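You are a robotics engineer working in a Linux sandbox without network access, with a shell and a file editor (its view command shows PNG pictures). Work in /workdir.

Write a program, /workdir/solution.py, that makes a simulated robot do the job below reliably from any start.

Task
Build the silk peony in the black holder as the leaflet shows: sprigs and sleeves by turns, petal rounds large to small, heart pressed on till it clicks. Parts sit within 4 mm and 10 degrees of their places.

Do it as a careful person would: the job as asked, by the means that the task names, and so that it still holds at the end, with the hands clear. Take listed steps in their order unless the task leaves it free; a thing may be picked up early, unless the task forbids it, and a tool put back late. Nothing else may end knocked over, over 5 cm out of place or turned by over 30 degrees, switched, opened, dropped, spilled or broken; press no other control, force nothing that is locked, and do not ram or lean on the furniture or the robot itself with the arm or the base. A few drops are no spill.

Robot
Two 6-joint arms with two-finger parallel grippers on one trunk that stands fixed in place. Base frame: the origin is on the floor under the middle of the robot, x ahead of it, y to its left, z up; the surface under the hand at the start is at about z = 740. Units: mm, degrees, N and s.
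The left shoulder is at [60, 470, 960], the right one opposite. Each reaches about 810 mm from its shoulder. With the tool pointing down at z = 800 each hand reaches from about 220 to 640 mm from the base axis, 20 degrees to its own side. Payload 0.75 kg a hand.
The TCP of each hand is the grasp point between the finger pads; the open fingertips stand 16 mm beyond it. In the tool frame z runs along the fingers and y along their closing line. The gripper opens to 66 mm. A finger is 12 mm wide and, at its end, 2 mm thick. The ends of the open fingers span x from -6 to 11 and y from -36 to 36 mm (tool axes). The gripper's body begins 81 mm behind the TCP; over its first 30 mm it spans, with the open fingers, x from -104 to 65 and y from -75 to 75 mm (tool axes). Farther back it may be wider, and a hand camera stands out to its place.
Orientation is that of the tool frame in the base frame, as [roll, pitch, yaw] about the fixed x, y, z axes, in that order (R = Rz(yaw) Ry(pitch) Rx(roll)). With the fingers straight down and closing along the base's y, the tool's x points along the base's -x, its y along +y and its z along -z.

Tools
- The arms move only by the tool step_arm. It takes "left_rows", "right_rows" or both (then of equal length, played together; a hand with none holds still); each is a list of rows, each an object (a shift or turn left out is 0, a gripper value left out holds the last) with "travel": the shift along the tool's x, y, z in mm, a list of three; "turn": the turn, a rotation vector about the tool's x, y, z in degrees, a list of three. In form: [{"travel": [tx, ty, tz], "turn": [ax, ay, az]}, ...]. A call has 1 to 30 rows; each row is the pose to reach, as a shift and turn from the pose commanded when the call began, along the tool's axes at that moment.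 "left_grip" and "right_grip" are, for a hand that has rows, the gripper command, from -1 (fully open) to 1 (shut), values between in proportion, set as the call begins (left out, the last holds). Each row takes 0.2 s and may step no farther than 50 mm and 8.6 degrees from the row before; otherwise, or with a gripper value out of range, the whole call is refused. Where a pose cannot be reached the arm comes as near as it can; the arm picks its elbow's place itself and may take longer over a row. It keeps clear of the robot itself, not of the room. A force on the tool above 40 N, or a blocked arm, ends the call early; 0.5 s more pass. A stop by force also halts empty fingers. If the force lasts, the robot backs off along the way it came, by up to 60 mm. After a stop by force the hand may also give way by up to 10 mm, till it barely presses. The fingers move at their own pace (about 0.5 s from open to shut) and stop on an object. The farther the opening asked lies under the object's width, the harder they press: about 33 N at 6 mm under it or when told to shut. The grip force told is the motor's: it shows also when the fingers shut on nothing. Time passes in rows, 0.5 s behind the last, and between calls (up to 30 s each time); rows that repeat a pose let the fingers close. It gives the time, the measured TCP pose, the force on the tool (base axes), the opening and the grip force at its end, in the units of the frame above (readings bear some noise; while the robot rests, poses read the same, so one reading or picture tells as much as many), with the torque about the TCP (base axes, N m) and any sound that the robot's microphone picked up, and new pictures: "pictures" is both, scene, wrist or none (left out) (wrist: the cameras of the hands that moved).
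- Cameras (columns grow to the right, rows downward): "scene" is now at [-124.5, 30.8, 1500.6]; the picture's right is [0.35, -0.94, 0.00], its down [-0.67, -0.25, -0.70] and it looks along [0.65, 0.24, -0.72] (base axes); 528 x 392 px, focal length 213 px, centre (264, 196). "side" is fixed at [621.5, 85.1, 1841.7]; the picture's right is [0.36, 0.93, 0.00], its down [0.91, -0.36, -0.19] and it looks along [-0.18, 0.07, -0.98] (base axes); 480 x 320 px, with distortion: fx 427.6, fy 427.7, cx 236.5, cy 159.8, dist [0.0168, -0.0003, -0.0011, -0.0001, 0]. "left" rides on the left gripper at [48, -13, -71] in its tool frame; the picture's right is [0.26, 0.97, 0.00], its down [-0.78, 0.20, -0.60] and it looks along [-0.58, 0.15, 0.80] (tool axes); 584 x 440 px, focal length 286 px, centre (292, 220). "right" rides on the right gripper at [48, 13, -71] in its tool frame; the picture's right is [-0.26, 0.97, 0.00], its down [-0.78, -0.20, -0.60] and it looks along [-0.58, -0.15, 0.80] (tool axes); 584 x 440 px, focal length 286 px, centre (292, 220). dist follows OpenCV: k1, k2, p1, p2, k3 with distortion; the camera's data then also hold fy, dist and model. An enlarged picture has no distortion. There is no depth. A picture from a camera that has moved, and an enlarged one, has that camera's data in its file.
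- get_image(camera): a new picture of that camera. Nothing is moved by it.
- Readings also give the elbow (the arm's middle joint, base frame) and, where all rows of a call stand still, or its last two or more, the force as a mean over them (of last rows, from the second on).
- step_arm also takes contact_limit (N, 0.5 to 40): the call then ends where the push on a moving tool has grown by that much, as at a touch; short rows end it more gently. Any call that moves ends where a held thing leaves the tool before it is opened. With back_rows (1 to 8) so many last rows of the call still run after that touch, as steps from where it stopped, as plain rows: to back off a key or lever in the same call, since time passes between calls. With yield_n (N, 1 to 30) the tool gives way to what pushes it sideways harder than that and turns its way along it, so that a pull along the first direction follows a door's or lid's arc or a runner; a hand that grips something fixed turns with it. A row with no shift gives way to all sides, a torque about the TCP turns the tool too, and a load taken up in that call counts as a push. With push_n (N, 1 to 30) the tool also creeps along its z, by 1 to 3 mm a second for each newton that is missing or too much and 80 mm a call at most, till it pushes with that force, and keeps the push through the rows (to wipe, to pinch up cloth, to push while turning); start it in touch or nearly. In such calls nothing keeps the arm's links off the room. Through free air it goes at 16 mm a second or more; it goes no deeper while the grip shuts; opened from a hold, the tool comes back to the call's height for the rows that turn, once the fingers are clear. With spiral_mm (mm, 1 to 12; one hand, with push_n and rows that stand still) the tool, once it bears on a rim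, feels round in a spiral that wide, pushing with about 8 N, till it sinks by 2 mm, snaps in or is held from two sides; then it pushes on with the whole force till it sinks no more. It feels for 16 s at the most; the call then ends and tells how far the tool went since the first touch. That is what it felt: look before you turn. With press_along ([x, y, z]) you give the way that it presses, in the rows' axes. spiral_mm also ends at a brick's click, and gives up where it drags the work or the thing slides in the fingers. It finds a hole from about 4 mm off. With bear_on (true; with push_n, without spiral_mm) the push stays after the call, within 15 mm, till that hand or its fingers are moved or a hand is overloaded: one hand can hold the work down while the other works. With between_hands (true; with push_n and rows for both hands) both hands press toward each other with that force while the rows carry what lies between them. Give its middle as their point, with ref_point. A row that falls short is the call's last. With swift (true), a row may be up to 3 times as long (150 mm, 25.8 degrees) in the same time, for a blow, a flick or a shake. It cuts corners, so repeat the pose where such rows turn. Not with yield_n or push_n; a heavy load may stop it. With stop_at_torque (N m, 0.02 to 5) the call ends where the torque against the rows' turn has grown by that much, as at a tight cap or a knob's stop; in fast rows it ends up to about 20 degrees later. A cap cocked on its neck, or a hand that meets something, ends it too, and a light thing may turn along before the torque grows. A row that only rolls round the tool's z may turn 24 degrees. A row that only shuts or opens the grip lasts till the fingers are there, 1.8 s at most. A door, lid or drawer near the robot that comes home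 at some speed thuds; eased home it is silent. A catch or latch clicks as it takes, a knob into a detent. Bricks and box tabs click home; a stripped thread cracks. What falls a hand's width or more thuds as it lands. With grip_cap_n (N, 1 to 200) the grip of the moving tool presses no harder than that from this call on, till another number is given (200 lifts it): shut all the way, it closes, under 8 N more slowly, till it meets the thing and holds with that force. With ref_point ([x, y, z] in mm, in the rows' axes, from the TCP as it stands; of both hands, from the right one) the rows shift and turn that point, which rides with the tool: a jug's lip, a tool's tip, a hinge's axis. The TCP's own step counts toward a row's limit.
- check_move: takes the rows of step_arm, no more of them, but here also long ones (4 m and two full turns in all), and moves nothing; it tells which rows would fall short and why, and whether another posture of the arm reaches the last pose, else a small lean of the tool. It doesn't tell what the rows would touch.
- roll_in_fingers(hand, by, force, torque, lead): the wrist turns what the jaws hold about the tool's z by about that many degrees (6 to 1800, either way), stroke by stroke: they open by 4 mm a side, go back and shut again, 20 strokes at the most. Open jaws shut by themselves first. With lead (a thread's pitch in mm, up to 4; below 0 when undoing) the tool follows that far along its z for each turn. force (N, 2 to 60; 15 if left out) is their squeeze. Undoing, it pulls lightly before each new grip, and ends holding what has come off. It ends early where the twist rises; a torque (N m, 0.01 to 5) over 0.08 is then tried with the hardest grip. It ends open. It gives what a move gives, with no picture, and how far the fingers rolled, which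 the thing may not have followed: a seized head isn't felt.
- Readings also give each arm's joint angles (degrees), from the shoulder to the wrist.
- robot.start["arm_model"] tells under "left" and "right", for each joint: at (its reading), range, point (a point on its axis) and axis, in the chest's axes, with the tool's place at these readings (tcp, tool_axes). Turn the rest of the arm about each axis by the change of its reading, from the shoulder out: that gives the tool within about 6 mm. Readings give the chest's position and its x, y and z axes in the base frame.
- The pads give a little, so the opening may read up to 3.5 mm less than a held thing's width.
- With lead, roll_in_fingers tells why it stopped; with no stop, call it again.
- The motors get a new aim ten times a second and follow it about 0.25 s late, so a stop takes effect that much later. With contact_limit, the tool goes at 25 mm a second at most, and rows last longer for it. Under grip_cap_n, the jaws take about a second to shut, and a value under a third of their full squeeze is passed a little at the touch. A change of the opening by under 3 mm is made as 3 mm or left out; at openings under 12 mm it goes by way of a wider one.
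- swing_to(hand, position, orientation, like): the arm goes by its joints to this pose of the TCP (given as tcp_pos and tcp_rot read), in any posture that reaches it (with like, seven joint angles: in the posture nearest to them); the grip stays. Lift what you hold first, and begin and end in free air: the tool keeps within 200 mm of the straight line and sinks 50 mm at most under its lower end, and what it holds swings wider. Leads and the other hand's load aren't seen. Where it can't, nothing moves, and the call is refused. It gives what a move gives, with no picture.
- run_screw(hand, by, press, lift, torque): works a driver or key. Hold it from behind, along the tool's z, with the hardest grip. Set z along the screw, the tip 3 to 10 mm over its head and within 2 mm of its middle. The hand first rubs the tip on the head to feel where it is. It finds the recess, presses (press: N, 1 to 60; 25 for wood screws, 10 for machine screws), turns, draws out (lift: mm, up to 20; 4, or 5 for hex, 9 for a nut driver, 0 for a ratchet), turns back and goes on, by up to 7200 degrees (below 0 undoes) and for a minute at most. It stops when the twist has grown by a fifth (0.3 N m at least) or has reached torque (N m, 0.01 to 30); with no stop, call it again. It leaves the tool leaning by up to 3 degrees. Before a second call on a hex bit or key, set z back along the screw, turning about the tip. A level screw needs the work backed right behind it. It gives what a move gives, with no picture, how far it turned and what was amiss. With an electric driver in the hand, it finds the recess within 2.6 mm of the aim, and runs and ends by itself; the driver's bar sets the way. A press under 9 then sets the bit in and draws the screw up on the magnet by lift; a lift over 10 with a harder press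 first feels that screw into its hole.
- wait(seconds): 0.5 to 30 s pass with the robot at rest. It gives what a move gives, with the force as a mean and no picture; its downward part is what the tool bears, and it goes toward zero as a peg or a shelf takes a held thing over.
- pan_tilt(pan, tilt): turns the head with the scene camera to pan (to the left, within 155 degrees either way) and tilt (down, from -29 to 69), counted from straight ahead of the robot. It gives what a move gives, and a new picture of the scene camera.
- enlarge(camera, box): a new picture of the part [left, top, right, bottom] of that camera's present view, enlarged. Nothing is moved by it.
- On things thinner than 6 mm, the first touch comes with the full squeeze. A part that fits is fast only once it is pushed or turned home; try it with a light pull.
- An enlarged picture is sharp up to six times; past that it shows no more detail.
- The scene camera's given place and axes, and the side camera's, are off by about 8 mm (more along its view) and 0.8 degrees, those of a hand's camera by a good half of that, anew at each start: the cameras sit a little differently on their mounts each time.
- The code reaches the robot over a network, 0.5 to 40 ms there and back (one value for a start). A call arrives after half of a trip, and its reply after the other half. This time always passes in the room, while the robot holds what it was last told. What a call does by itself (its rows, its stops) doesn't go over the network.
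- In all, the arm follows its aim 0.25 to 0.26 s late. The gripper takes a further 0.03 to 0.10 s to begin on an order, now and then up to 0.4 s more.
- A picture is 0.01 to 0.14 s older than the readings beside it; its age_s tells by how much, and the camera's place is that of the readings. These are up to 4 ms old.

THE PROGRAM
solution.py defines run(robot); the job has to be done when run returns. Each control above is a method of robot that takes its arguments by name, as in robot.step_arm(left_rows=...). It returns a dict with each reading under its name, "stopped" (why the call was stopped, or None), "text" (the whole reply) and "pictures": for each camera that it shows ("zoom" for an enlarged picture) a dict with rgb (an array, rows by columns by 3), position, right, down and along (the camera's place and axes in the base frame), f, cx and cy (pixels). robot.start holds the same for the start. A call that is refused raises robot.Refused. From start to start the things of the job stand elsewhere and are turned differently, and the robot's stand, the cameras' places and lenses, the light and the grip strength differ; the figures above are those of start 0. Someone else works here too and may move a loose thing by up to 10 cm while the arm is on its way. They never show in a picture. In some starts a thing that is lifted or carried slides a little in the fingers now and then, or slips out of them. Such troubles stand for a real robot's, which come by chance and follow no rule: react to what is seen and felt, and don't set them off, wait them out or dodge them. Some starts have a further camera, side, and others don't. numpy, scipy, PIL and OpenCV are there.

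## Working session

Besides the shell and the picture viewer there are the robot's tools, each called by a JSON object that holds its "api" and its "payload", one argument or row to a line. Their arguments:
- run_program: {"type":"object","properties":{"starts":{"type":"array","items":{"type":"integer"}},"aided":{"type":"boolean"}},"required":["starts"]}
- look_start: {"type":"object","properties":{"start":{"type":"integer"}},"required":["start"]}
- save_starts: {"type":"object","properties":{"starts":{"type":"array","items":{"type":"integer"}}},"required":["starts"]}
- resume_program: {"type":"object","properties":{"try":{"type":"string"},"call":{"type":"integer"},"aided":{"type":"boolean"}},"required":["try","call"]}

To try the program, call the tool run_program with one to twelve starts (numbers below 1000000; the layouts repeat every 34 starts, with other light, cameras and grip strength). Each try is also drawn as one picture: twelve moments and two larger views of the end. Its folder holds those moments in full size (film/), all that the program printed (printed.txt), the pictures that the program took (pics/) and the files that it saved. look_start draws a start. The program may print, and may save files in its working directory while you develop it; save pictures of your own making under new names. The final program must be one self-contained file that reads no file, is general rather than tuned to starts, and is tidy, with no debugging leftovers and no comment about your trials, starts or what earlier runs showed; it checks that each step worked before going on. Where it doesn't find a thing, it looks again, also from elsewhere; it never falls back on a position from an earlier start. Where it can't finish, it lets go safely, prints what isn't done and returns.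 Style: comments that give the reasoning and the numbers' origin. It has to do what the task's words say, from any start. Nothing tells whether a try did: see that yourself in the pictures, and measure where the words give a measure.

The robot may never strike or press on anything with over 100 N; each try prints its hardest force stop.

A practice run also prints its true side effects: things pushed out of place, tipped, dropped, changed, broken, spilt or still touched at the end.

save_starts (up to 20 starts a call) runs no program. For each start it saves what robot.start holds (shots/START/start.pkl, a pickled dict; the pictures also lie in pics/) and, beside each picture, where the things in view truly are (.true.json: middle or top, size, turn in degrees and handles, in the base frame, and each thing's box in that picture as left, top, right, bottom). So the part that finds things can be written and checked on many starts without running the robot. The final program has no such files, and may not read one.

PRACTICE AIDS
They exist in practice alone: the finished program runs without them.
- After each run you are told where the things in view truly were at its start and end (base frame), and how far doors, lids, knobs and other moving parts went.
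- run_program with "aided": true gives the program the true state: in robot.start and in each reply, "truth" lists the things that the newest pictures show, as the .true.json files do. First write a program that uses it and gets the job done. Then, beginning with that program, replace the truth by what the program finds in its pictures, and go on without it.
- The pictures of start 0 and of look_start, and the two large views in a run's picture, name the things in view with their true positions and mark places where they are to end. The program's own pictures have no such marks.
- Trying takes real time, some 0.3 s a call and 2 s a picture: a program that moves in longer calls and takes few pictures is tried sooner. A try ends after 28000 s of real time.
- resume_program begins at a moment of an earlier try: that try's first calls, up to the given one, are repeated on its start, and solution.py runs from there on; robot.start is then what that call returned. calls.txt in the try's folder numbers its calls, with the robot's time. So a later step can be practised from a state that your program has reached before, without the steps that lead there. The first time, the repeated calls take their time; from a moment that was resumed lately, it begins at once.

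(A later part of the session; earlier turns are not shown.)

```bash
cd /workdir && cat src/30_survey.py src/35_close.py
```

```text
# ------------------------------------------------------------------ the kit
# Sizes in mm, measured on the parts. Every part but the heart has a 5 mm hole through its hub.

CUP_HEIGHT = {122: 13, 112: 23, 98: 28, 84: 29, 70: 27, 56: 23, 42: 19}                 # by the round's width
CUP_RED = {122: 0.06, 112: 0.21, 98: 0.41, 84: 0.67, 70: 1.1, 56: 1.44, 42: 1.2}        # Colours.red near its hub
HUB_HEIGHT = {"round": 7.5, "sprig": 8.5, "sleeve": 22, "calyx": 12, "stamen": 7, "heart": 16, "holder": 40, "stem": 62}
HUB_RADIUS = {"round": 6.5, "sprig": 6.5, "sleeve": 5.5, "calyx": 6.5, "stamen": 6.5, "heart": 6, "stem": 5.5}
STEM_REST, TIP = TABLE + 17, TABLE + 246        # heights of the stem on its rest, and of its tip once it stands

# The leaflet's steps, as kind and width, and the height of the topmost hub after each. The stem's thick foot ends at 72 mm.
STEPS = ([("stem", 0)] + [("sprig", 0), ("sleeve", 0)] * 3 + [("calyx", 0)] + [("round", width) for width in CUP_HEIGHT]
         + [("stamen", 0), ("heart", 0)])
SEATS = TABLE + 72 + np.cumsum([0] + [HUB_HEIGHT[kind] for kind, _ in STEPS[1:]])


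class Part:
    """A thing on the table. top is the upper middle of its hub, yaw the direction of its length."""

    def __init__(self, kind, top, yaw=0.0, width=0):
        self.kind, self.top, self.yaw, self.width = kind, np.array(top, float), yaw, width
        self.axis = UP

    def __str__(self):
        return f"{self.width} mm petal round" if self.width else self.kind

    def lying(self):
        return self.axis[2] < 0.7

    def moved(self, spot, swing):
        """The same part on a spot of the table, turned by swing; lying as it lay, or else upright."""
        part = Part(self.kind, spot + UP * HUB_HEIGHT[self.kind], self.yaw + swing, self.width)
        if self.lying():
            part.axis = turn([0, 0, swing]) @ self.axis
            part.top = spot + UP * HUB_RADIUS[self.kind] + part.axis * HUB_HEIGHT[self.kind]
        return part

    def discs(self):
        """What it takes up, as upright cylinders: middle, radius and height of the top."""
        top = self.top
        if self.kind == "round":
            return [(top, self.width / 2, top[2] - HUB_HEIGHT["round"] + CUP_HEIGHT[self.width])]
        if self.kind == "sprig":
            return [(top, 6.5, top[2])] + [(top + way * along * heading(self.yaw), radius, top[2] + 3) for way in (-1, 1)
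                                          for along, radius in ((11, 3), (17, 6), (26, 12), (38, 16), (50, 13), (62, 7))]
        if self.kind == "holder":
            return [(top, 30, top[2]), (top, 50, TABLE + 14)]
        radius, height = {"sleeve": (5.5, 0), "calyx": (16, 0), "stamen": (11, 9), "heart": (8, 0), "stem": (6, 174)}[self.kind]
        if self.lying():
            return [(top - self.axis * along, radius, top[2] + radius) for along in range(-height, HUB_HEIGHT[self.kind], 4)]
        return [(top, radius, top[2] + height)]


# ------------------------------------------------------------------- colours

class Colours:
    """Logarithmic brightness and colour ratios against the table's own colour, which takes out the light's cast."""

    # Hue (the angle of blue/green over red/green) from, to, and least strength of each material.
    KINDS = {"green": (-155, -116, 0.25), "lime": (-116, -92, 0.17), "gold": (-92, -65, 0.42),
             "wood": (-65, -35, 0.2), "pink": (-5, 72, 0.045)}

    def __init__(self, rgb, white, blur=1.0):
        level = np.log((cv2.GaussianBlur(rgb.astype(np.float32), (0, 0), blur) + 6) / (white + 6)).astype(np.float32)
        self.light = level[..., 1]
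        self.red, self.blue = level[..., 0] - level[..., 1], level[..., 2] - level[..., 1]
        self.hue, self.strength = np.degrees(np.arctan2(self.blue, self.red)), np.hypot(self.red, self.blue)

    def __getitem__(self, kind):
        low, high, strength = self.KINDS[kind]
        return (self.hue > low) & (self.hue < high) & (self.strength > strength)


def disc(radius, inner=-1.0):
    """A disc or ring with soft edges; radii in pixels."""
    span = np.arange(-np.ceil(radius), np.ceil(radius) + 1)
    distance = np.hypot(span[:, None], span)
    return (np.clip(radius + 0.5 - distance, 0, 1) * np.clip(distance + 0.5 - inner, 0, 1)).astype(np.float32)


def mean_over(image, kernel):
    return cv2.filter2D(image.astype(np.float32), -1, kernel / kernel.sum(), borderType=cv2.BORDER_REPLICATE)


def grown(mask, radius):
    return cv2.distanceTransform((~mask).astype(np.uint8), cv2.DIST_L2, 5) <= radius


def peaks(score, least, apart):
    """Row and column of the local maxima above least, best first."""
    found = []
    cells = np.argwhere((score > least) & (score == ndimage.maximum_filter(score, 3)))
    for cell in sorted(cells, key=lambda c: -score[tuple(c)]):
        if all(norm(cell - other) > apart for other in found):
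            found.append(cell)
    return found


def blobs(mask, least):
    """The cells of each connected patch of at least so many, largest first."""
    labels = ndimage.label(mask, np.ones((3, 3)))[0]
    found = [np.column_stack(cells) for cells in ndimage.value_indices(labels, ignore_value=0).values()]
    return sorted((cells for cells in found if len(cells) >= least), key=len, reverse=True)


class Chart:
    """A level plane as a grid, rows along x and columns along y, on which pictures are seen from straight above."""

    def __init__(self, low, high, z, step=1.0):
        self.low, self.step = at_height(low, z), step
        x, y = np.meshgrid(np.arange(low[0], high[0], step), np.arange(low[1], high[1], step), indexing="ij")
        self.points, self.shape = np.stack([x, y, np.full(x.shape, z)], -1), x.shape

    def point(self, cell):
        return self.low + self.step * np.r_[cell, 0]

    def cell(self, points):
        return (np.asarray(points)[..., :2] - self.low[:2]) / self.step

    def index(self, points):
        return tuple(np.moveaxis(np.clip(np.rint(self.cell(points)), 0, np.array(self.shape) - 1).astype(int), -1, 0))

    def draw(self, views):
        """The pictures, which share one eye, blended; and where there is any."""
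        total, weights = np.zeros(self.shape + (3,), np.float32), np.zeros(self.shape, np.float32)
        for view in views:
            pixel = view.pixel(self.points).astype(np.float32)
            weight = np.clip(np.minimum(pixel, view.size - 1 - pixel).min(-1), 0, 30) * view.clear(pixel)
            total += cv2.remap(view.rgb.astype(np.float32), pixel, None, cv2.INTER_LINEAR) * weight[..., None]
            weights += weight
        return total / np.maximum(weights, 1e-6)[..., None], weights > 0

    def outline(self, points, eye=None):
        """Mask of the convex outline of points in space, as it appears from eye, or from straight above."""
        if eye is not None:
            points = eye + (points - eye) * (self.low[2] - eye[2]) / np.minimum(points[:, 2:] - eye[2], -10)
        corners = cv2.convexHull(np.rint(self.cell(points)[:, ::-1] * 16).astype(np.int32))
        return cv2.fillConvexPoly(np.zeros(self.shape, np.uint8), corners, 1, shift=4) > 0


def circle(middle, radius, count=24):
    angles = np.arange(count) * 2 * np.pi / count
    return middle + radius * np.column_stack([np.cos(angles), np.sin(angles), np.zeros(count)])


def cylinder(middle, radius, low, high):
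    return np.r_[circle(at_height(middle, low), radius), circle(at_height(middle, high), radius)]


# -------------------------------------------------------------------- survey

class Survey:
    """The parts that the pictures of one eye show, found by colour and shape on a 1 mm chart of the table."""

    def __init__(self, views, white, flower=None):
        self.chart = chart = Chart((190, -480), (890, 680), TABLE + 7)
        self.eye = views[0].place
        rgb, self.seen = chart.draw(views)
        self.colours = colours = Colours(rgb, white)
        if flower is not None:
            self.seen &= ~chart.outline(flower, self.eye)
        # The leaflets show flowers too. They, and the wall, are bright and bluer than the table.
        paper = self.seen & (colours.blue - colours.red > 0.075) & (colours.strength < 0.25) & (colours.light > -0.45)
        self.paper = np.zeros(chart.shape, bool)
        for cells in blobs(~grown(~paper, 1), 5000):
            self.paper[tuple(cells.T)] = True
        self.paper = ndimage.binary_fill_holes(~grown(~grown(self.paper, 25), 22))
        self.open = self.seen & ~self.paper
        self.green = colours["green"] & self.open
        self.parts = []
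        for find in (self.find_rounds, self.find_holder, self.find_sprigs, self.find_stem, self.find_small):
            self.parts += find()

    def point(self, cell, z):
        """The point at height z that appears in this cell."""
        way = self.chart.point(cell) - self.eye
        return self.eye + way * (z - self.eye[2]) / way[2]

    def hides(self, part):
        """Whether a part that was not found would be out of sight, or partly so, where it last stood."""
        outline = self.chart.outline(cylinder(part.top, 20, TABLE, part.top[2]), self.eye)
        found = any(other.kind == part.kind and norm(other.top - part.top) < 25 for other in self.parts)
        return not found and not self.seen[outline].all()

    def find_rounds(self):
        """Pale green hubs in pink. The width is taken across the line of sight, where the cup's height does not add."""
        colours, chart, rounds = self.colours, self.chart, []
        around = mean_over(colours["pink"], disc(18, 12))
        score = mean_over(colours["lime"] | colours["green"], disc(6.5)) * (around > 0.6) * self.open
        for cell in peaks(score, 0.3, 25):
            top = self.point(cell, TABLE + HUB_HEIGHT["round"])
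            pink = np.median(colours.red[chart.index(circle(top, 16))])
            away = azimuth_of(top - self.eye)
            cup = ndimage.label(~grown(~grown(colours.red > min(0.5 * pink, 0.45), 2), 2))[0]
            cells = np.argwhere(cup == np.bincount(cup[chart.index(circle(top, 16))], minlength=2)[1:].argmax() + 1) - cell
            along, across = cells @ heading(away)[:2], cells @ heading(away + 90)[:2]
            across = across[abs(along - 10) < 16]
            if len(across):
                width = 2 * min(-across.min(), across.max()) if abs(across.min() + across.max()) > 20 else np.ptp(across)
                width = min(CUP_RED, key=lambda w: abs(w + 2 - width) / 10 + abs(np.log((abs(pink) + 0.1) / (CUP_RED[w] + 0.1))) / 0.2)
                rounds.append(Part("round", top, width=width))
        return rounds

    def find_holder(self):
        """The brass ring in black."""
        colours = self.colours
        black = (colours.light < -0.8) & (colours.strength < 0.25)
        score = mean_over(colours["gold"], disc(11.5, 6)) * (mean_over(black, disc(28, 16)) > 0.7) * self.open
        return [Part("holder", self.point(cell, TABLE + 40)) for cell in peaks(score, 0.25, 50)[:1]]

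    def find_sprigs(self):
        """Two leaves, about 60 by 30 mm each, that stand out from what is round them."""
        shape = np.zeros((161, 161), np.uint8)
        for column in (42, 118):
            cv2.ellipse(shape, (column, 80), (29, 13), 0, 0, 360, 1, -1)
        kernel = shape / shape.sum()
        band = grown(shape > 0, 11) & ~grown(shape > 0, 5)
        kernel = (kernel - 0.7 * band / band.sum()).astype(np.float32)
        yaws = np.arange(0, 180, 4.0)
        kernels = [ndimage.rotate(kernel, yaw - 90, reshape=False, order=1) for yaw in yaws]
        scores = np.array([cv2.filter2D(self.green.astype(np.float32), -1, turned) for turned in kernels])
        sprigs = []
        for row, column in peaks(scores.max(0), 0.62, 24):
            best = scores[:, row, column].argmax()
            if (np.pad(self.green, 80)[row:row + 161, column:column + 161] * kernels[best]).sum() > 0.6:    # leaves not yet taken
                sprigs.append(Part("sprig", self.point((row, column), TABLE + 7) + 1.5 * UP, yaws[best]))
                for middle, radius, top in sprigs[-1].discs():
                    self.green &= ~self.chart.outline(cylinder(middle, radius + 4, TABLE, top), self.eye)
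        return sprigs

    def find_stem(self):
        """The one long green thing. Its thick foot counts as its hub."""
        thin = self.open & (self.colours.red < -0.1) & (self.colours.blue < -0.1) & grown(self.green, 12)
        for cells in blobs(grown(thin, 4), 1500):
            way = np.linalg.svd(cells - cells.mean(0), full_matrices=False)[2][0]
            along = cells @ way
            if np.ptp(along) > 170 and (cells @ [way[1], -way[0]]).std() < 7:
                if along.mean() < (along.min() + along.max()) / 2:
                    way, along = -way, -along
                end = self.point(cells.mean(0) + way * (along.max() - 4 - along.mean()), STEM_REST)
                stem = Part("stem", end - np.r_[way, 0] * HUB_HEIGHT["stem"])
                stem.axis = -np.r_[way, 0]
                for middle, radius, top in stem.discs():
                    self.green &= ~self.chart.outline(cylinder(middle, radius + 3, top - 12, top), self.eye)
                return [stem]
        return []

    def find_small(self):
        colours, found = self.colours, []
        free = self.open & ~grown(colours["pink"] & (colours.strength > 0.15), 3)
        for part in self.parts:
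            if part.kind in ("round", "holder"):
                free &= ~self.chart.outline(cylinder(part.top, 16, TABLE, part.top[2]), self.eye)
        for kind, mask in (("stamen", colours["gold"]), ("heart", colours["lime"] & (colours.strength > 0.4))):
            score = mean_over(mask & free, disc(9))
            for cell in peaks(score, 0.35, 30)[:1]:
                found.append(Part(kind, at_height(self.point(cell, TABLE + 10), TABLE + HUB_HEIGHT[kind])))
                self.green &= ~self.chart.outline(circle(self.chart.point(cell), 10))
        for cells in blobs(~grown(~(self.green & free), 1), 70):
            kind = "calyx" if np.linalg.svd(cells - cells.mean(0), compute_uv=False)[1] / np.sqrt(len(cells)) > 4.6 else "sleeve"
            height = HUB_HEIGHT[kind]
            found.append(Part(kind, at_height(self.point(cells.mean(0), TABLE + height / 2), TABLE + height)))
        return found


# ------------------------------------------------------------ close pictures

def summit(score, cell, span):
    """The middle of the peak at cell, to a fraction of a cell."""
    near = score[cell[0] - span:cell[0] + span + 1, cell[1] - span:cell[1] + span + 1]
    return np.array(cell) - span + ndimage.center_of_mass(np.maximum(near - 0.9 * near.max(), 0))


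def match_hole(view, white, part, window, middle):
    """Pixel of a dark spot in a ring of the part's colour, within window mm of middle; None if there is none.

    The picture is drawn onto the hub's level face, where the hole is round again."""
    step = 0.25 if window < 15 else 0.4
    chart = Chart(middle - window - 18, middle + window + 18, middle[2], step)
    rgb, seen = chart.draw([view])
    colours = Colours(rgb, white, 0.3 / step)
    hole, rim = (6, 10.5) if part.kind == "holder" else (2.5, 5.2)
    ring = disc(rim / step, (hole + 0.5) / step)
    dark = mean_over(colours.light, disc((hole - 0.2) / step))
    score = mean_over(colours.light, ring) - dark
    red, blue = mean_over(colours.red, ring), mean_over(colours.blue, ring)
    if part.kind == "round":
        cup = mean_over(colours.red, disc(17 / step, 12 / step))
        fits = (blue < -0.08) & (red < cup - 0.04)
        if view.place[2] > middle[2] + 30:      # from above the cup lies all round it, and its colour tells the rounds apart
            fits &= abs(np.log((abs(cup) + 0.2) / (CUP_RED[part.width] + 0.2))) < 0.3
    elif part.kind in ("holder", "stamen"):
        fits = (blue < (-0.3 if part.kind == "stamen" else -0.12)) & (red > 0)      # glare pales the brass
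    else:
        fits = (blue < -0.2) & (red < (0.05 if part.kind == "heart" else -0.15))
    # An edge or a shadow is dark on one side only; a hole is darker than every side of its ring.
    smooth, reach = cv2.GaussianBlur(colours.light, (0, 0), 0.7 / step), (hole + rim) / 2 / step
    least = np.min([ndimage.shift(smooth, way[:2], order=0, mode="nearest") for way in circle(0, reach, 8)], 0) - dark
    fits &= (least > 0.08) & ~grown(~seen, rim / step) & (norm(chart.points - middle) < window)
    if not fits.any():
        return None
    cell = np.unravel_index(np.where(fits, score + least, 0).argmax(), chart.shape)
    return view.pixel(chart.point(summit(score, cell, int(1.5 / step))))


def find_hole(view, white, part, window):
    """Pixel of the hole in the top of a standing part; None unless the view looks well down on it."""
    if view.shows(part.top) and unit(part.top - view.place)[2] < -0.6:
        return match_hole(view, white, part, window, part.top)
    return None


def find_end(view, white, end, window, profile, length):
    """Pixel of the end of an upright green rod of that profile: length mm of it must be green, and nothing round it."""
    step, sight = 0.1, end - view.place
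    span, across = np.arange(-window - 10, window + 10, step), unit(np.cross(sight, UP))
    points = end + span[:, None, None] * UP + span[:, None] * across
    colours = Colours(cv2.remap(view.rgb, view.pixel(points).astype(np.float32), None, cv2.INTER_LINEAR), white, 1.5)
    green = np.clip(np.minimum(-colours.red, -colours.blue) / 0.25, 0, 1)
    squash = np.array([1, sight[2] / norm(sight[:2])])      # how a level circle appears on this upright plane
    outline = np.concatenate([circle(0, radius)[:, :2] * squash + [0, height] for radius, height in profile])
    rod = cv2.fillConvexPoly(np.zeros((161, 161), np.uint8), cv2.convexHull(np.rint(80 + outline / step).astype(np.int32)), 1) > 0
    near = abs(np.arange(-80, 81) * step)[:, None] < length
    score = mean_over(green, np.float32(rod & near)) - mean_over(green, np.float32(grown(rod, 1.5 / step) & ~rod & near))
    cell = np.unravel_index(np.where(norm(points - end) < window, score, 0).argmax(), score.shape)
    if score[cell] < 0.45:
        return None
    return view.pixel(end + (span[0] + step * summit(score, cell, 5)) @ np.array([UP, across]))


def triangulate(views, pixels):
    """The point that the views show in these pixels, and how far it is from the farthest of their rays."""
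    places, rays = np.array([view.place for view in views]), np.array([view.ray(pixel) for view, pixel in zip(views, pixels)])
    across = np.eye(3) - np.einsum("ki,kj->kij", rays, rays)
    point = np.linalg.solve(across.sum(0), np.einsum("kij,kj->i", across, places))
    return point, norm(np.einsum("kij,kj->ki", across, point - places)).max()


# Outlines of the small parts: radius at each height.
PROFILE = {"sleeve": ((5.5, 0), (5.5, 22)), "stem": ((4.5, 0), (5.5, 2), (5.5, 60), (4.5, 62)), "stamen": ((6.5, 0), (11.2, 14.5), (10.4, 15.8)),
           "heart": ((6, 0), (8.2, 11), (8.2, 13.4), (5.8, 15.6), (3, 16.6), (0, 17))}
WIRE = ((1.1, 0), (2.1, -2.5), (2.1, -20))      # counted from its tip


def fit_outline(views, white, part):
    """Top and axis of a small part, however it lies, from its outline in several views; and the mean miss in mm."""
    shape = np.concatenate([circle(UP * (height - HUB_HEIGHT[part.kind] / 2), radius) for radius, height in PROFILE[part.kind]])
    middle, ways, reaches, centres = part.top - part.axis * HUB_HEIGHT[part.kind] / 2, circle(0, 1)[:, :2], [], []
    for view in views:
        colours, scale = Colours(view.rgb, white, 1.5), view.focal / view.depth(middle)
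        mask = {"stamen": colours["gold"], "heart": colours["lime"] & (colours.strength > 0.4)}.get(part.kind, colours["green"])
        mask = ~grown(~grown(mask, 0.7 * scale), 0.7 * scale)
        if part.kind == "stem":         # without its wire
            mask &= grown(~grown(~mask, 3.5 * scale), 5 * scale)
        patches = [cells[:, ::-1] for cells in blobs(mask, 50 * scale ** 2)]
        if not patches:
            return None, None, np.inf
        pixels = min(patches, key=lambda pixels: norm(pixels.mean(0) - view.pixel(middle)))
        reaches.append((pixels @ ways.T).max(0))
        centres.append(pixels.mean(0))
    middle = triangulate(views, centres)[0]

    def misses(values):
        points = values[:3] + shape @ turn([*values[3:], 0]).T
        return np.concatenate([((view.pixel(points) @ ways.T).max(0) - reach) * view.depth(middle) / view.focal
                               for view, reach in zip(views, reaches)])

    fits = [least_squares(misses, np.r_[middle, start[:2]], loss="soft_l1", f_scale=0.4, x_scale=[1, 1, 1, 5, 5], ftol=1e-3)
            for start in [np.ones(2), np.array([178, 1]), *circle(0, 90, 6)]]
    best = min(fits, key=lambda fit: fit.cost)
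    axis = turn([*best.x[3:], 0])[:, 2]
    if part.kind in ("sleeve", "stem") and axis @ (part.axis + 0.1 * UP) < 0:       # their ends are alike
        axis = -axis
    return best.x[:3] + axis * HUB_HEIGHT[part.kind] / 2, axis, abs(best.fun).mean()
```

```bash
cd /workdir && cat src/40_calibrate.py src/50_room.py src/dev_head.py dev/f1.py
```

```text
# --------------------------------------------------------------- calibration

FINGER_CORNERS = np.array([[8.7, -32.8, 15.2], [8.7, 32.8, 15.2]])     # the open pads' corners nearest the camera


def find_fingers(arm, views):
    """The fingers are what is dark in all pictures. Gives their mask and the pixels of their tips' corners."""
    bright = np.sort([view.rgb[..., 1] for view in views], 0)[-2].astype(np.float32)
    limit = 0.25 * np.median(bright[:100]) + 0.75 * np.percentile(bright, 12)
    labels = ndimage.label(bright < 1.3 * limit)[0]
    nominal = View(arm.robot.start["pictures"][arm.side], *arm.mount)
    covered, corners = np.zeros(bright.shape, bool), []
    for corner in FINGER_CORNERS:
        cells = np.argwhere(np.isin(labels, labels[-60:, :120] if corner[1] < 0 else labels[-60:, -120:]) & (labels > 0))
        covered[tuple(cells.T)] = True
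        way = unit(nominal.pixel(corner + [1, -np.sign(corner[1]), 1]) - nominal.pixel(corner))
        cells = cells[norm(cells[:, ::-1] - nominal.pixel(corner)) < 70]
        rough = cells[(cells[:, ::-1] @ way).argmax(), ::-1]
        # Eight times enlarged, the outline at half brightness gives the corner to a fraction of a pixel.
        patch = cv2.resize(cv2.getRectSubPix(bright, (13, 13), rough.astype(float).tolist()), None, fx=8, fy=8, interpolation=cv2.INTER_CUBIC)
        inside = (np.argwhere(patch < np.percentile(patch, (8, 70)).mean())[:, ::-1] - 51.5) / 8
        corners.append(rough + inside[inside @ way > (inside @ way).max() - 0.3].mean(0) + 0.6 * way)
    return grown(covered, 3), np.array(corners)


def adjust(arms, scene, parts, sightings):
    """Bundle adjustment of both arms' errors, the scene camera's and the hubs' places to all sightings of the hubs."""
    # How far off each may be: joint offsets, foot and hand camera of each arm, scene camera, hubs.
    spread = np.r_[np.tile(np.repeat([3, 3, 5, 0.7, 6, 0.6], 3), 2), np.repeat([8, 0.8], 3),
                   np.ravel([[30, 30, 0.1 if part.kind in ("round", "holder") else 6] for part in parts])]
    guess = np.r_[np.zeros(42), np.ravel([part.top for part in parts])]
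    columns = [[np.array(column) for column in zip(*seen)] for seen in sightings]

    def misses(values):
        tops, out = values[42:].reshape(-1, 3), [(values - guess) / spread]
        for number, (arm, (which, pixels, focal, joints)) in enumerate(zip(arms + [None], columns)):
            if arm:
                errors = values[18 * number:18 * number + 18]
                place, axes = arm.camera(joints, errors)
                hand = View(arm.robot.start["pictures"][arm.side], *arm.camera_on_hand(errors))
                out.append((hand.pixel(FINGER_CORNERS) - arm.corners).ravel() * 2)
            else:
                place, axes = scene[0] + values[36:39], (turn(values[39:42]) @ scene[1])[None]
            local = ((tops[which] - place)[:, None] @ axes)[:, 0]
            out.append((focal[:, None] * local[:, :2] / local[:, 2:] - pixels).ravel() * 2)     # good to half a pixel
        return np.concatenate(out)

    start = np.r_[arms[0].errors, arms[1].errors, guess[36:]]
    values = least_squares(misses, start, loss="soft_l1", x_scale=spread, ftol=1e-4).x
    values = least_squares(misses, values, loss="cauchy", x_scale=spread, ftol=1e-4).x
    return values, np.median(abs(misses(values)[len(values):])) / 2


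def study_poses(arm, marks, count):
    """Joint angles, as unlike each other as can be, that point the camera at the marks from well above the things."""
    found, sight = [], arm.mount[1] @ unit([0, -0.25, 1])
    for mark, swing, tilt, cant, distance in itertools.product(marks, (-70, -35, 0, 35, 70), (-20, -5, 10), (-18, 0, 18), (210, 330)):
        axes = lean(azimuth_of(mark - SHOULDER[arm.side]) + swing, tilt) @ turn([cant, 0, 0])
        tcp = mark - axes @ (sight * distance + arm.mount[0])
        joints, hull = arm.solve(tcp, axes), tcp + np.r_[BODY, [PAD]] @ axes.T
        if (joints is not None and 30 < joints[2] < 140 and abs(joints[3]) < 70 and joints[4] > 25 and (axes @ sight)[2] < -0.8
                and hull[:, 0].max() < 570 and hull[:, 2].min() > TABLE + 85 and tcp[0] > 260):
            found.append(joints)
    found = np.array(found)
    scaled, chosen = found / found.std(0), [0]
    while len(chosen) < count:
        chosen.append(norm(scaled[:, None] - scaled[chosen]).min(1).argmax())
    rest, tour = list(found[chosen]), [arm.joints()]
    while rest:
        tour.append(rest.pop(norm(np.array(rest) - tour[-1]).argmin()))
    return tour[1:]


def table_colour(views):
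    """Most of the middle of the table is bare."""
    drawn = [Chart((340, -250), (640, 450), TABLE, 8).draw([view]) for view in views]
    return np.median(np.concatenate([rgb[seen] for rgb, seen in drawn]), 0)


# ---------------------------------------------------------- keeping the hands clear

PAD = np.array([3.7, 0.0, 15.3])        # middle of the fingertips' 10 mm wide end, as the hand cameras show it
FLOWER_RADIUS = 72                      # half a sprig
SPAN = 720                              # how far from its shoulder a leaning hand still takes things off the table


def reach(side, points):
    return norm((points - SHOULDER[side])[..., :2])


def shared(points):
    """Whether both hands get there. That patch is small, and all parts from the right have to pass through it."""
    return np.maximum(reach("left", points), reach("right", points)) < SPAN


def finger_points(opening):
    """Points on the fingers, which widen by 16 and 12 degrees and thicken from 10 mm behind their ends on."""
    return np.array([[x, way * (opening / 2 + thick), PAD[2] - back] for back in (0, 3, 6, 10, 15, 20, 27, 35, 45, 55)
                     for x in np.linspace(-1.4 - 0.29 * back, 8.9 + 0.22 * back, 4)
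                     for thick in (0, 2.5 + 0.35 * max(0, back - 10)) for way in (-1, 1)])


# The gripper's body is a cross: the fingers' rail along y, and a narrower part along x.
BODY = np.array([[x, y, z] for x in np.linspace(-104, 65, 8) for y in np.linspace(-75, 75, 7) for z in (-81, -112, -145)
                 if abs(y) < 30 or abs(x) < 35] + [[48, -13, -62], [48, 13, -62]])


def arm_points(arm, joints, hand):
    """The hand's points (tool axes) and points round the forearm in the base frame, for each set of joint angles."""
    tcp, axes, wrist, elbow = true_chain(arm.side, np.atleast_2d(joints), arm.errors)
    spine = wrist[:, None] + (elbow - wrist)[:, None] * np.linspace(0, 0.8, 9)[:, None]
    forearm = (spine[:, :, None] + 40 * np.r_[np.eye(3), -np.eye(3)]).reshape(len(tcp), -1, 3)
    return np.concatenate([tcp[:, None] + hand @ axes.transpose(0, 2, 1), forearm], 1)


class Room:
    """How high things stand on the table, cell by cell of the survey's chart."""

    def __init__(self, survey):
        self.chart = chart = survey.chart
        colours = survey.colours
        bare = survey.open & (colours.strength < 0.14) & (colours.light > -0.7)
        even = (abs(colours.blue - colours.red) < 0.08) & (ndimage.gaussian_gradient_magnitude(colours.light, 1.5) < 0.02)
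        self.table = chart.outline(chart.points[tuple(blobs(~grown(~(bare & even), 6), 1)[0].T)])
        # Things may be put where there is no wood, even under a part. The table's edge shows up to 25 mm too near.
        wood = ~grown(~grown(~grown(~(colours["wood"] & survey.open), 1), 13), 12)
        self.spare = ~grown(~self.table, 25) & ~wood
        other = self.table & survey.open & ~bare
        for part in survey.parts:
            for middle, radius, top in part.discs():
                other &= ~chart.outline(cylinder(middle, radius + 5, TABLE, top + 4), survey.eye)
        # Bare wood is the flat pin board or the stem's rest; what else is there is taken to be 40 mm high.
        self.fixed = np.where(grown(~grown(~other, 2), 3), TABLE + 9, TABLE)
        self.fixed[other & grown(~grown(~(other & ~colours["wood"]), 5), 20)] = TABLE + 40
        for cells in blobs(survey.paper, 3000):
            sheet = np.zeros(chart.shape, bool)
            sheet[tuple(cells.T)] = True
            sheet &= self.table[np.maximum(sheet.argmax(0) - 15, 0), np.arange(chart.shape[1])]      # it stands on the table
            if (colours.strength[sheet] > 0.3).sum() > 0.004 * sheet.sum():   # printed, so no wall: 235 mm high, leaning back a little
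                self.fixed = np.maximum(self.fixed, TABLE + np.minimum(5 * np.cumsum(sheet, 0) * sheet, 235))
        self.fixed[[0, -1]] = self.fixed[:, [0, -1]] = TABLE

    def heights(self, discs):
        heights = self.fixed.astype(np.float32)
        for middle, radius, top in discs:
            mask = self.chart.outline(circle(middle, radius))
            heights[mask] = np.maximum(heights[mask], top)
        return Heights(self.chart, heights)


class Heights:
    def __init__(self, chart, heights):
        self.chart, self.exact = chart, heights
        self.wide = cv2.dilate(heights, (disc(16) > 0.5).astype(np.uint8))     # nothing slips between points 25 mm apart

    def gap(self, points, exact=False):
        """Least height of the points over what stands below them, or distance from the robot's trunk."""
        gaps = points[..., 2] - (self.exact if exact else self.wide)[self.chart.index(points)]
        trunk = np.maximum(points[..., 0] - 80, abs(points[..., 1]) - 300)
        beam = np.maximum(points[..., 0] - 140, points[..., 2] - 990)       # it carries the shoulders
        return np.min([gaps, trunk, beam], 0).min(-1)


def clearance(arm, other, heights):
    """A function that gives, for sets of joint angles, the arm's room to the things and to the other arm."""
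    hand = np.r_[BODY, finger_points(arm.opening())[::5], arm.load]
    obstacle = cKDTree(arm_points(other, other.joints(), np.r_[BODY, finger_points(other.opening()), other.load])[0])

    def room_at(joints):
        points = arm_points(arm, joints, hand)
        return np.minimum(heights.gap(points), obstacle.query(points, distance_upper_bound=80)[0].min(-1) - 15)

    return room_at


def plan_path(start, goal, room_at):
    """Corners in joint space of a free way from start to goal, by random trees from both ends; None if none is found."""

    def advance(a, b):
        # A rising arm sags up to 20 mm under its command, so 35 mm are kept; near an end, where it is slow, less.
        joints = np.linspace(a, b, int(abs(b - a).max() / 2) + 2)
        from_end = np.minimum(norm(joints[:, :3] - start[:3]), norm(joints[:, :3] - goal[:3]))
        free = (room_at(joints) > np.minimum(5 + 2 * from_end, 35)) | (from_end < 2.5)
        return b if free.all() else joints[max(0, free.argmin() - 2)]

    def grow(tree, target):
        way = min(tree, key=lambda way: norm((way[-1] - target) * weights))
        tree.append(way + [advance(way[-1], target)])
        return tree[-1]

    def shorten(way):
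        corners = [way[0]]
        while len(way) > 1:
            way = way[next((k for k in range(len(way) - 1, 1, -1) if advance(way[0], way[k]) is way[k]), 1):]
            corners.append(way[0])
        return corners

    random, weights = np.random.default_rng(0), np.array([1, 1, 1, 0.3, 0.5, 0.2])
    if advance(start, goal) is goal:
        return [goal]
    trees, ways = ([[start]], [[goal]]), []
    for count in range(600):
        target = start + (goal - start) * random.uniform() + random.normal(size=6) * [15, 20, 20, 5, 10, 5]
        first = grow(trees[count % 2], np.clip(target, np.r_[JOINT_LOW[:4], 15, JOINT_LOW[5]], JOINT_HIGH))
        second = grow(trees[1 - count % 2], first[-1])
        if second[-1] is first[-1]:
            ways.append(shorten(second + first[-2::-1] if count % 2 else first + second[-2::-1]))
            if len(ways) == 8:
                break
    return min(ways, key=lambda way: norm(np.diff(way, axis=0) * weights).sum())[1:] if ways else None


# -------------------------------------------------------------------- grasps

# Height of the fingertips over the part's underside, its width there, the opening to come down with, and the squeeze.
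# The calyx's sepals leave only the top of its hub free. The stamen ring is held by its filaments.
GRIP = {"round": (3.8, 13, 21, 200), "sprig": (3.5, 13, 22, 200), "sleeve": (11, 11, 24, 200), "calyx": (8.5, 13, 18, 200),
        "stamen": (10, 21, 30, 10), "heart": (11, 16, 27, 200), "stem": (52, 11, 36, 200)}
STEEPEST = {70: 40, 84: 40, 98: 43}      # the most that fingers inside a cup can lean before they touch its rim
OUTSIDE = {42: (11, 40, 54, 10), 56: (14, 54, 66, 10)}      # the two smallest cups leave no room for fingers round their hubs


class Grasp:
    """The fingers close level, leaning by tilt toward yaw; their point offset (tool axes) comes to point."""

    def __init__(self, part, yaw, tilt):
        self.yaw, self.tilt, self.axes = yaw, tilt, lean(yaw, tilt)
        self.height, self.width, self.opening, self.force = OUTSIDE.get(part.width, GRIP[part.kind])
        axis, self.point = part.axis, part.top - part.axis * (HUB_HEIGHT[part.kind] - self.height)
        if part.lying():                # the fingertips reach past its axis, as far as the table lets them
            self.offset = PAD - [0, 0, 7 if part.kind == "stem" and self.point[2] > STEM_REST - 4 else 2]
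            if part.kind == "sleeve" and axis @ self.axes[:, 2] > 0:
                axis = -axis
        else:                           # the lower corner of a leaning fingertip stays close to that height
            drop = 0.7 if part.kind == "calyx" else 1.8
            self.offset = PAD + [np.sign(tilt) * np.clip(5.2 - drop / max(abs(np.sin(np.radians(tilt))), 0.1), 0, 3), 0, 0]
        self.tcp = self.point - self.axes @ self.offset
        self.up = unit(self.axes.T @ axis * [1, 0, 1])      # the part's axis and the middle of its underside, in tool axes
        self.foot = self.offset - self.up * self.height

    def upright(self, yaw):
        """Tool axes that hold the part upright."""
        return lean(yaw, np.degrees(np.arctan2(-self.up[0], -self.up[2])))


import pickle, time, traceback
np.set_printoptions(precision=2, suppress=True, linewidth=220)
class Rec:
    n=0; t=0
    def __init__(s,robot): s.r=robot; s.start=robot.start; s.Refused=robot.Refused; dump('start',pack(robot.start))
    def __getattr__(s,name):
        def call(**k):
            r=getattr(s.r,name)(**k); Rec.n+=1; Rec.t=r.get('time',Rec.t)
            if 'heard' in r.get('text',''): log('HEARD',[l for l in r['text'].split('\n') if 'heard' in l])
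            dump(name,Rec.n,{a:b for a,b in k.items() if 'rows' not in a},pack(r)); return r
        return call
def log(*a):
    with open('log.txt','a') as f: f.write(f'{Rec.n} {Rec.t:.0f}s '+' '.join(str(x) for x in a)+'\n')
def pack(r):
    r=dict(r)
    r['pictures']={k:dict(v,rgb=cv2.imencode('.png',v['rgb'])[1].tobytes()) for k,v in r.get('pictures',{}).items()}
    return r
def dump(tag,*a):
    with open('data.pkl','ab') as f: pickle.dump((tag,)+a,f)
_view=Arm.view
def view(self,picture):
    v=_view(self,picture); dump('view',Rec.n,self.side,v.place,v.axes,self.white); return v
Arm.view=view
def guarded(f,robot):
    try: f(Rec(robot))
    except Exception: log(traceback.format_exc()[-900:])
def main(robot):
    B=Florist(robot)
    B.calibrate()
    while B.done<len(STEPS): B.attempt(B.step)
    B.attempt(B.press); B.confirm()
    log('DONE')
def run(robot): guarded(main,robot)
```

```bash
cd /workdir && cat src/70_job.py
```

```text
# ----------------------------------------------------------------- the table

class Bench:
    """Seeing and moving things on the table."""

    def __init__(self, robot):
        self.link, self.robot = Link(robot), robot
        self.left, self.right = Arm(self.link, "left"), Arm(self.link, "right")
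        self.arms = [self.left, self.right]
        self.scene = self.white = self.room = None
        self.parts = []                     # what stands on the table
        self.tip, self.done = None, 0       # the wire's tip, and how many of the steps are done
        self.held = None                    # arm, part and grasp
        self.setbacks = 0                   # within the present step

    def find(self, kind, width=0):
        return [part for part in self.parts if part.kind == kind and part.width == width]

    def flower(self):
        """What the stem and the parts on it take up, as in Part.discs. A sprig may point any way."""
        discs = [(self.tip, 8, TIP + 10)] if self.done else []
        for (kind, width), seat in list(zip(STEPS, SEATS))[1:self.done]:
            _, radius, top = Part(kind, seat * UP, width=width).discs()[-1]
            discs.append((self.tip, FLOWER_RADIUS if kind == "sprig" else radius, top))
        return discs

    def heights(self, without=None):
        return self.room.heights([disc for part in self.parts if part is not without for disc in part.discs()] + self.flower())

    def other(self, arm):
        return self.right if arm is self.left else self.left

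    def room_for(self, arm, heights=None):
        return clearance(arm, self.other(arm), heights or self.heights())

    def travel(self, arm, joints, heights=None):
        corners = None if joints is None else plan_path(arm.joints(), joints, self.room_for(arm, heights))
        log("travel", arm.side, joints, corners and len(corners))
        if corners is None:
            raise Trouble(f"the {arm.side} arm has no free way")
        arm.follow(corners)

    def park(self, arm):
        """Out of the scene camera's view of the table, and out of the other arm's way."""
        joints = arm.solve(np.array([290, -520 * MIRROR[arm.side], 1080.0]), lean(-10 * MIRROR[arm.side], 10))
        if self.room is None:               # the hands start far above the table
            arm.follow([joints])
        elif abs(arm.joints() - joints).max() > 8:
            self.travel(arm, joints)

    def scene_view(self, point, width):
        box = enlarge_box(View(self.robot.start["pictures"]["scene"], *self.scene), point, width)
        return View(self.robot.enlarge(camera="scene", box=box)["pictures"]["zoom"], *self.scene)

    def scene_views(self):
        for arm in self.arms:
            self.park(arm)
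        return [self.scene_view(np.array([x, y, TABLE]), 400) for y in (-290, -20, 230, 480) for x in (370, 640)]

    def flower_outline(self):
        return cylinder(self.tip, max(radius for _, radius, _ in self.flower()) + 6, TABLE + 45, TIP + 10) if self.done else None

    def survey(self, views):
        survey = Survey(views, self.white, self.flower_outline())
        hidden = [part for part in self.parts if self.done and survey.hides(part)]      # they are taken to be still there
        self.parts, self.room = survey.parts + hidden, Room(survey)
        log("survey", [(str(p), p.top.round().tolist()) for p in self.parts], len(hidden))

    def search(self, kind, width):
        """Look for such a part with the hands' cameras, all round the holder: the flower hides some table from the head."""
        marks = circle(at_height(self.tip, TABLE), 170, 8)
        for arm in self.arms:
            arm.set_opening(66)
            for joints in study_poses(arm, marks, 10):
                if not self.find(kind, width) and self.room_for(arm)(joints)[0] > 35:
                    self.travel(arm, joints)
                    view = arm.look()
                    view.covered = arm.covered
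                    seen = Survey([view], arm.white, self.flower_outline()).parts
                    log("search", [(str(p), p.top.round().tolist()) for p in seen])
                    self.parts += [part for part in seen if (part.kind, part.width) == (kind, width)]
            self.park(arm)

    def calibrate(self):
        """The readings are degrees off. The hubs, seen from many postures and by the scene camera, tell by how much."""
        told = self.scene = told_pose(self.link.move("pan_tilt", pan=8, tilt=47)["pictures"]["scene"])
        tiles = self.scene_views()
        self.white = table_colour(tiles)
        self.survey(tiles)
        studies = []
        for arm in self.arms:
            views = []
            for joints in study_poses(arm, [part.top for part in self.parts if part.kind in ("round", "holder", "sprig")], 14):
                self.travel(arm, joints)
                views.append(arm.look())
            self.park(arm)
            arm.covered, arm.corners = find_fingers(arm, views)
            for view in views:
                view.covered = arm.covered
            arm.white = table_colour(views)
            studies.append((views, arm.white))
        # First only the rounds and the holder, which cannot be mistaken for each other; then every hole, close to its place.
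        for window, kinds in ((60, ("round", "holder")), (9, ("round", "holder", "sprig", "calyx", "sleeve"))):
            parts = [part for part in self.parts if part.kind in kinds]
            sightings = [[(number, pixel - view.centre, view.focal, view.joints) for view in views for number, part in enumerate(parts)
                          if views is tiles or norm(view.place - part.top) < 450
                          if (pixel := find_hole(view, white, part, 9 if views is tiles else window)) is not None]
                         for views, white in studies + [(tiles, self.white)]]
            if min(map(len, sightings)) < 8:
                raise Trouble("too few hubs were seen to calibrate the arms")
            values, miss = adjust(self.arms, told, parts, sightings)
            self.scene = told[0] + values[36:39], turn(values[39:42]) @ told[1]
            for arm, errors, (views, _) in zip(self.arms, values[:36].reshape(2, 18), studies):
                arm.errors = errors
                for view in views:
                    view.place, view.axes = arm.camera(view.joints)
            for view in tiles:
                view.place, view.axes = self.scene
            self.survey(tiles)
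        log("calibrated", miss, list(map(len, sightings)), values[:42])
        for part, top in zip(parts, values[42:].reshape(-1, 3)):
            twin = min(self.find(part.kind, part.width), key=lambda other: norm(other.top - top))
            if norm(twin.top - top) < 14:
                twin.top = top

    def fits(self, arm, grasp, heights, elbow):
        """Whether the arm gets to the grasp and out again, its elbow bent by that much at least, touching nothing."""
        joints = arm.solve(grasp.tcp, grasp.axes)
        return (joints is not None and joints[2] > elbow
                and (grasp.tcp - HAND * grasp.axes[:, 2])[0] > 258      # check_move refuses low wrists nearer than 250
                and heights.gap(grasp.tcp + finger_points(grasp.opening + 1) @ grasp.axes.T, exact=True) > 0.5
                and heights.gap(arm_points(arm, joints, BODY))[0] > 8
                and arm.solve(grasp.tcp + 45 * UP - 8 * arm.outward(grasp.tcp), grasp.axes) is not None)

    def grasps(self, arm, part, heights, elbows=(36, 22)):
        """The ways in which the arm can take the part, best first."""
        out = azimuth_of(arm.outward(part.top))
        if part.lying():                  # leaning back, so that a quarter turn forward sets it upright
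            halves = (0, 180) if part.kind == "sleeve" else (0,)
            options = [(abs(tilt + 30) / 10, azimuth_of(part.axis) + half, tilt) for half in halves for tilt in (-30, -15, 0, 15, 30)]
        else:
            yaws = [(0, out + swing) for swing in range(-180, 180, 15)]
            if part.kind == "sprig":        # the fingers must come down between the leaves
                yaws = [(abs(skew) / 12, part.yaw + half + skew) for half in (0, 180) for skew in range(-40, 41, 10)]
            options = [(cost + abs(tilt - 18) / 8, yaw, tilt) for cost, yaw in yaws for tilt in (-25, -12, 0, 10, 18, 24, 30, 34, 37, 40, 43)
                       if tilt <= STEEPEST.get(part.width, 90)]
        random = np.random.default_rng(self.setbacks)       # what has failed is not tried in just the same way again
        options.sort(key=lambda option: option[0] + abs(wrap(option[1] - out)) / 45 + min(self.setbacks, 1) * random.uniform())
        if reach(arm.side, part.top) < SPAN:
            for elbow, (_, yaw, tilt) in itertools.product(elbows, options):
                if self.fits(arm, grasp := Grasp(part, yaw, tilt), heights, elbow):
                    yield grasp

    def come_down(self, arm, offset, point, axes, tolerance):
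        """Ever shorter steps, all downward and outward: joints that never reverse keep their lag, so the last is exact."""
        out, pushes = arm.outward(point), []
        for height in (28, 18, 11, 6, 3, 1, 0, 0, 0, 0):
            goal = point + height * (UP - 0.2 * out)
            goal[2] = min(goal[2], arm.point(offset)[2])
            arm.approach(offset, goal, axes if height > 10 else None, pace=4)
            miss = point - arm.point(offset)
            pushes.append(arm.value("wrist_force")[2])
            if height < 4 and miss[2] > -0.8 and norm(miss[:2]) < tolerance + max(miss[2], 0) / 3:      # each correction lets it sag
                break
            if height < 10 and pushes[-1] > np.median(pushes[:4]) + 5:       # more than friction: it rests on something
                break
        log("down", miss, turn_of(arm.pose()[1] @ axes.T), np.array(pushes))
        return miss

    def inspect(self, arm, part, views):
        """Set the part's place, and how a small one lies, by close pictures from two sides."""
        top, axis, miss = None, UP, np.inf
        if part.kind in PROFILE:
            top, axis, miss = fit_outline(views, arm.white, part)
            log("outline", part, top, axis, miss)
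        if miss > 0.45 and not part.lying():        # no outline of its own, or one that merges with a neighbour's
            pixels = [find_hole(view, arm.white, part, 18) for view in views]
            if all(pixel is not None for pixel in pixels):
                (top, miss), axis = triangulate(views, pixels), UP
        if miss > 1:
            raise Trouble(f"the {part} is not where it was")
        log("inspect", part, top, top - part.top, miss)
        # The depth is the least sure, but the table, the 8 mm pin board and the stem's rest are level and of known height.
        level = None
        if axis[2] > 0.99:
            axis, level = UP, TABLE + HUB_HEIGHT[part.kind] + 8 * (top[2] > TABLE + HUB_HEIGHT[part.kind] + 4)
        elif abs(axis[2]) < 0.25 and part.kind == "stem":
            axis, level = heading(azimuth_of(axis)), STEM_REST if top[2] > STEM_REST - 6 else TABLE + 5.5
        elif abs(axis[2]) < 0.14 and part.kind == "sleeve":
            axis, level = heading(azimuth_of(axis)), TABLE + 5.5 + 8 * (top[2] > TABLE + 9.5)
        if level and abs(top[2] - level) < (10 if part.kind == "stem" else 3.5):
            top = views[-1].on_level(views[-1].pixel(top), level)
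        part.top, part.axis = top, axis

    def first_look(self, arm, part, grasp, heights):
        """A posture above the grasp and to its side, so that this view and the one from just above it give the depth."""
        hand, out = np.r_[BODY, finger_points(grasp.opening)], arm.outward(part.top)
        needed = np.concatenate([circle(part.top - part.axis * HUB_HEIGHT[part.kind] * share, 14, 8) for share in (0, 0.5, 1)])
        for aside, up, back in itertools.product((50, -50, 30, -30, 0), (100, 70), (25, 0, 50, -25)):
            joints = arm.solve(grasp.tcp + up * UP - back * out + aside * grasp.axes[:, 1], grasp.axes)
            if joints is not None and arm.sees(joints, needed) and heights.gap(arm_points(arm, joints, hand))[0] > 20:
                return joints
        return arm.solve(grasp.tcp + 45 * UP - 8 * out, grasp.axes)

    def take(self, arm, part, grasp):
        """Look at the part closely, grip it and lift it. False if it lies otherwise than the grasp was meant for."""
        self.park(self.other(arm))
        heights, out = self.heights(), arm.outward(part.top)
        arm.set_opening(grasp.opening)
        self.travel(arm, self.first_look(arm, part, grasp, heights), heights)
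        middle, width = part.top - part.axis * HUB_HEIGHT[part.kind] / 2, 50 + 1.4 * HUB_HEIGHT[part.kind]
        views = [arm.look(middle, width + 20)]
        arm.approach(grasp.offset, grasp.point + 42 * UP - 8 * out, grasp.axes)
        views.append(arm.look(middle, width))
        axis = part.axis
        self.inspect(arm, part, views)
        if abs(axis @ part.axis) < 0.7:
            return False
        grasp = Grasp(part, azimuth_of(part.axis * np.sign(part.axis @ heading(grasp.yaw))) if part.lying() else grasp.yaw, grasp.tilt)
        self.come_down(arm, grasp.offset, grasp.point, grasp.axes, min((grasp.opening - grasp.width) / 6, 1.8))
        arm.set_opening(0, grip_cap_n=grasp.force)
        # The fingers have centred it; along their other axes it sits where it stood.
        tcp, axes = arm.pose()
        grasp.up = unit(axes.T @ grasp.axes @ grasp.up * [1, 0, 1])
        grasp.foot = axes.T @ (grasp.tcp + grasp.axes @ grasp.foot - tcp) * [1, 0, 1]
        log("gripped", part, arm.opening(), grasp.yaw, grasp.tilt, grasp.up, grasp.foot)
        if not -4 < arm.opening() - grasp.width < 2:
            raise Trouble(f"the {part} was not gripped")
        self.parts.remove(part)
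        self.held = arm, part, grasp
        arm.load = (np.concatenate([circle(at_height(middle, z), radius, 12) for middle, radius, top in part.discs()[::2]
                                    for z in (top, grasp.point[2] - 4)]) - tcp) @ axes
        arm.leave(75 * UP - 12 * out)
        if not self.holds():
            raise Trouble(f"the {part} did not stay in the fingers")
        return True

    def holds(self):
        return self.held is not None and self.held[0].opening() > self.held[2].width - 5

    def let_go(self, away):
        arm, _, grasp = self.held
        arm.set_opening(grasp.opening)
        self.held, arm.load = None, arm.load[:0]
        arm.leave(away)

    def free_place(self, arm, part, grasp, wanted, passing):
        """The part as it would stand on the handiest bare spot that is wanted, and the yaw of the hand that puts it there.

        The spot is in the left hand's reach if the part is passing, else outside the shared patch."""
        chart, heights = self.room.chart, self.heights()
        room = cv2.distanceTransform(np.uint8(self.room.spare & (heights.exact == TABLE)), cv2.DIST_L2, 5)
        spots = chart.points[::9, ::9].reshape(-1, 3) * [1, 1, 0] + TABLE * UP
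        far = np.maximum(reach(arm.side, spots), reach("left", spots) * passing)
        usable = (far < SPAN - 10) & (passing | ~shared(spots)) & (room[chart.index(spots)] > 20)
        spots, far = spots[usable], far[usable]
        cost = norm(spots - part.top) / 3 + 2 * np.maximum(0, far - 560) + 6 * np.maximum(0, 45 - room[chart.index(spots)])
        options, refused = [], []
        for swing in range(-180, 180, 15):
            askew = abs(wrap(grasp.yaw + swing - azimuth_of((spots - SHOULDER[arm.side]).T)))
            free = np.all([room[chart.index(spots + middle)] > radius + 6 for middle, radius, _ in part.moved(0 * UP, swing).discs()], 0)
            options += [(cost[k] + askew[k], k, swing) for k in np.flatnonzero(free & (askew < (181 if part.lying() else 80)))]
        for _, k, swing in sorted(options):
            moved, turned = part.moved(spots[k], swing), swing * (part.kind == "sprig" or part.lying())
            if any(turned == other and norm(spots[k] - spot) < 20 for spot, other in refused):
                continue
            if self.fits(arm, Grasp(moved, grasp.yaw + swing, grasp.tilt), heights, 32):
                if wanted(moved):
                    return moved, grasp.yaw + swing
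                refused.append((spots[k], turned))
        return None

    def put(self, moved, yaw):
        """Set the held part down in that place."""
        arm, part, grasp = self.held
        goal, out = Grasp(moved, yaw, grasp.tilt), arm.outward(moved.top)
        axes = goal.axes if moved.lying() else grasp.upright(yaw)
        point = goal.tcp + goal.axes @ goal.foot
        self.travel(arm, arm.solve(point + 45 * UP - 8 * out - axes @ grasp.foot, axes))
        self.come_down(arm, grasp.foot, point, axes, 4)
        part.top, part.yaw, part.axis = moved.top, moved.yaw, moved.axis
        self.parts.append(part)
        self.let_go(75 * UP - 12 * out)

    def relocation(self, part, wanted, arms=None, passing=True):
        """Arm, grasp, place and yaw that bring the part to a free place that is wanted; None if none of the arms can."""
        for arm in arms or sorted(self.arms, key=lambda arm: reach(arm.side, part.top)):
            least = -90
            for grasp in itertools.islice(self.grasps(arm, part, self.heights(part)), 100):
                if grasp.tilt > least:          # only a hand that leans more gets farther
                    if place := self.free_place(arm, part, grasp, wanted, passing):
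                        return arm, grasp, *place
                    least = grasp.tilt + 8
        return None

    def relocate(self, part, *wishes):
        """False if there is no way. True if the part was moved, or was found to lie otherwise than was thought."""
        if plan := self.relocation(part, *wishes):
            arm, grasp, moved, yaw = plan
            log("relocate", part, arm.side, part.top, moved.top, yaw)
            if self.take(arm, part, grasp):
                self.put(moved, yaw)
        return plan is not None

    def draw_near(self, part):
        """Draw a round whose hub is out of reach 50 mm closer, with the fingertips inside its cup. False if neither hand can."""
        heights = self.heights(part)
        for arm, aside, tilt in itertools.product(sorted(self.arms, key=lambda arm: reach(arm.side, part.top)), (0, 25, -25, 45, -45), (37, 40, 43, 46)):
            yaw = azimuth_of(arm.outward(part.top))
            way, grasp = -heading(yaw + aside), Grasp(part, yaw, tilt)
            grasp.point = at_height(part.top + way * part.width / 4, TABLE + 3)
            grasp.tcp, grasp.opening = grasp.point - grasp.axes @ grasp.offset, 0
            swept = np.concatenate([circle(part.top + way * along, part.width / 2 + 2) for along in (20, 35, 50)])
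            if self.fits(arm, grasp, heights, 22) and (heights.exact[heights.chart.index(swept)] == TABLE).all():
                log("draw", part, arm.side, part.top, aside, tilt)
                self.park(self.other(arm))
                arm.set_opening(0)
                self.travel(arm, arm.solve(grasp.tcp + 45 * UP + 8 * way, grasp.axes))
                self.come_down(arm, grasp.offset, grasp.point, grasp.axes, 3)
                arm.look(part.top, 110)
                for along in (20, 40, 55):
                    miss = arm.approach(grasp.offset, at_height(grasp.point + along * way, arm.point(grasp.offset)[2]), pace=5)
                    log("drawn", miss, arm.point(grasp.offset), arm.value("wrist_force"))
                    arm.look(part.top + along * way, 110)
                arm.leave(75 * UP)
                part.top = part.top + 50 * way
                self.survey(self.scene_views())
                return True
        return False
```

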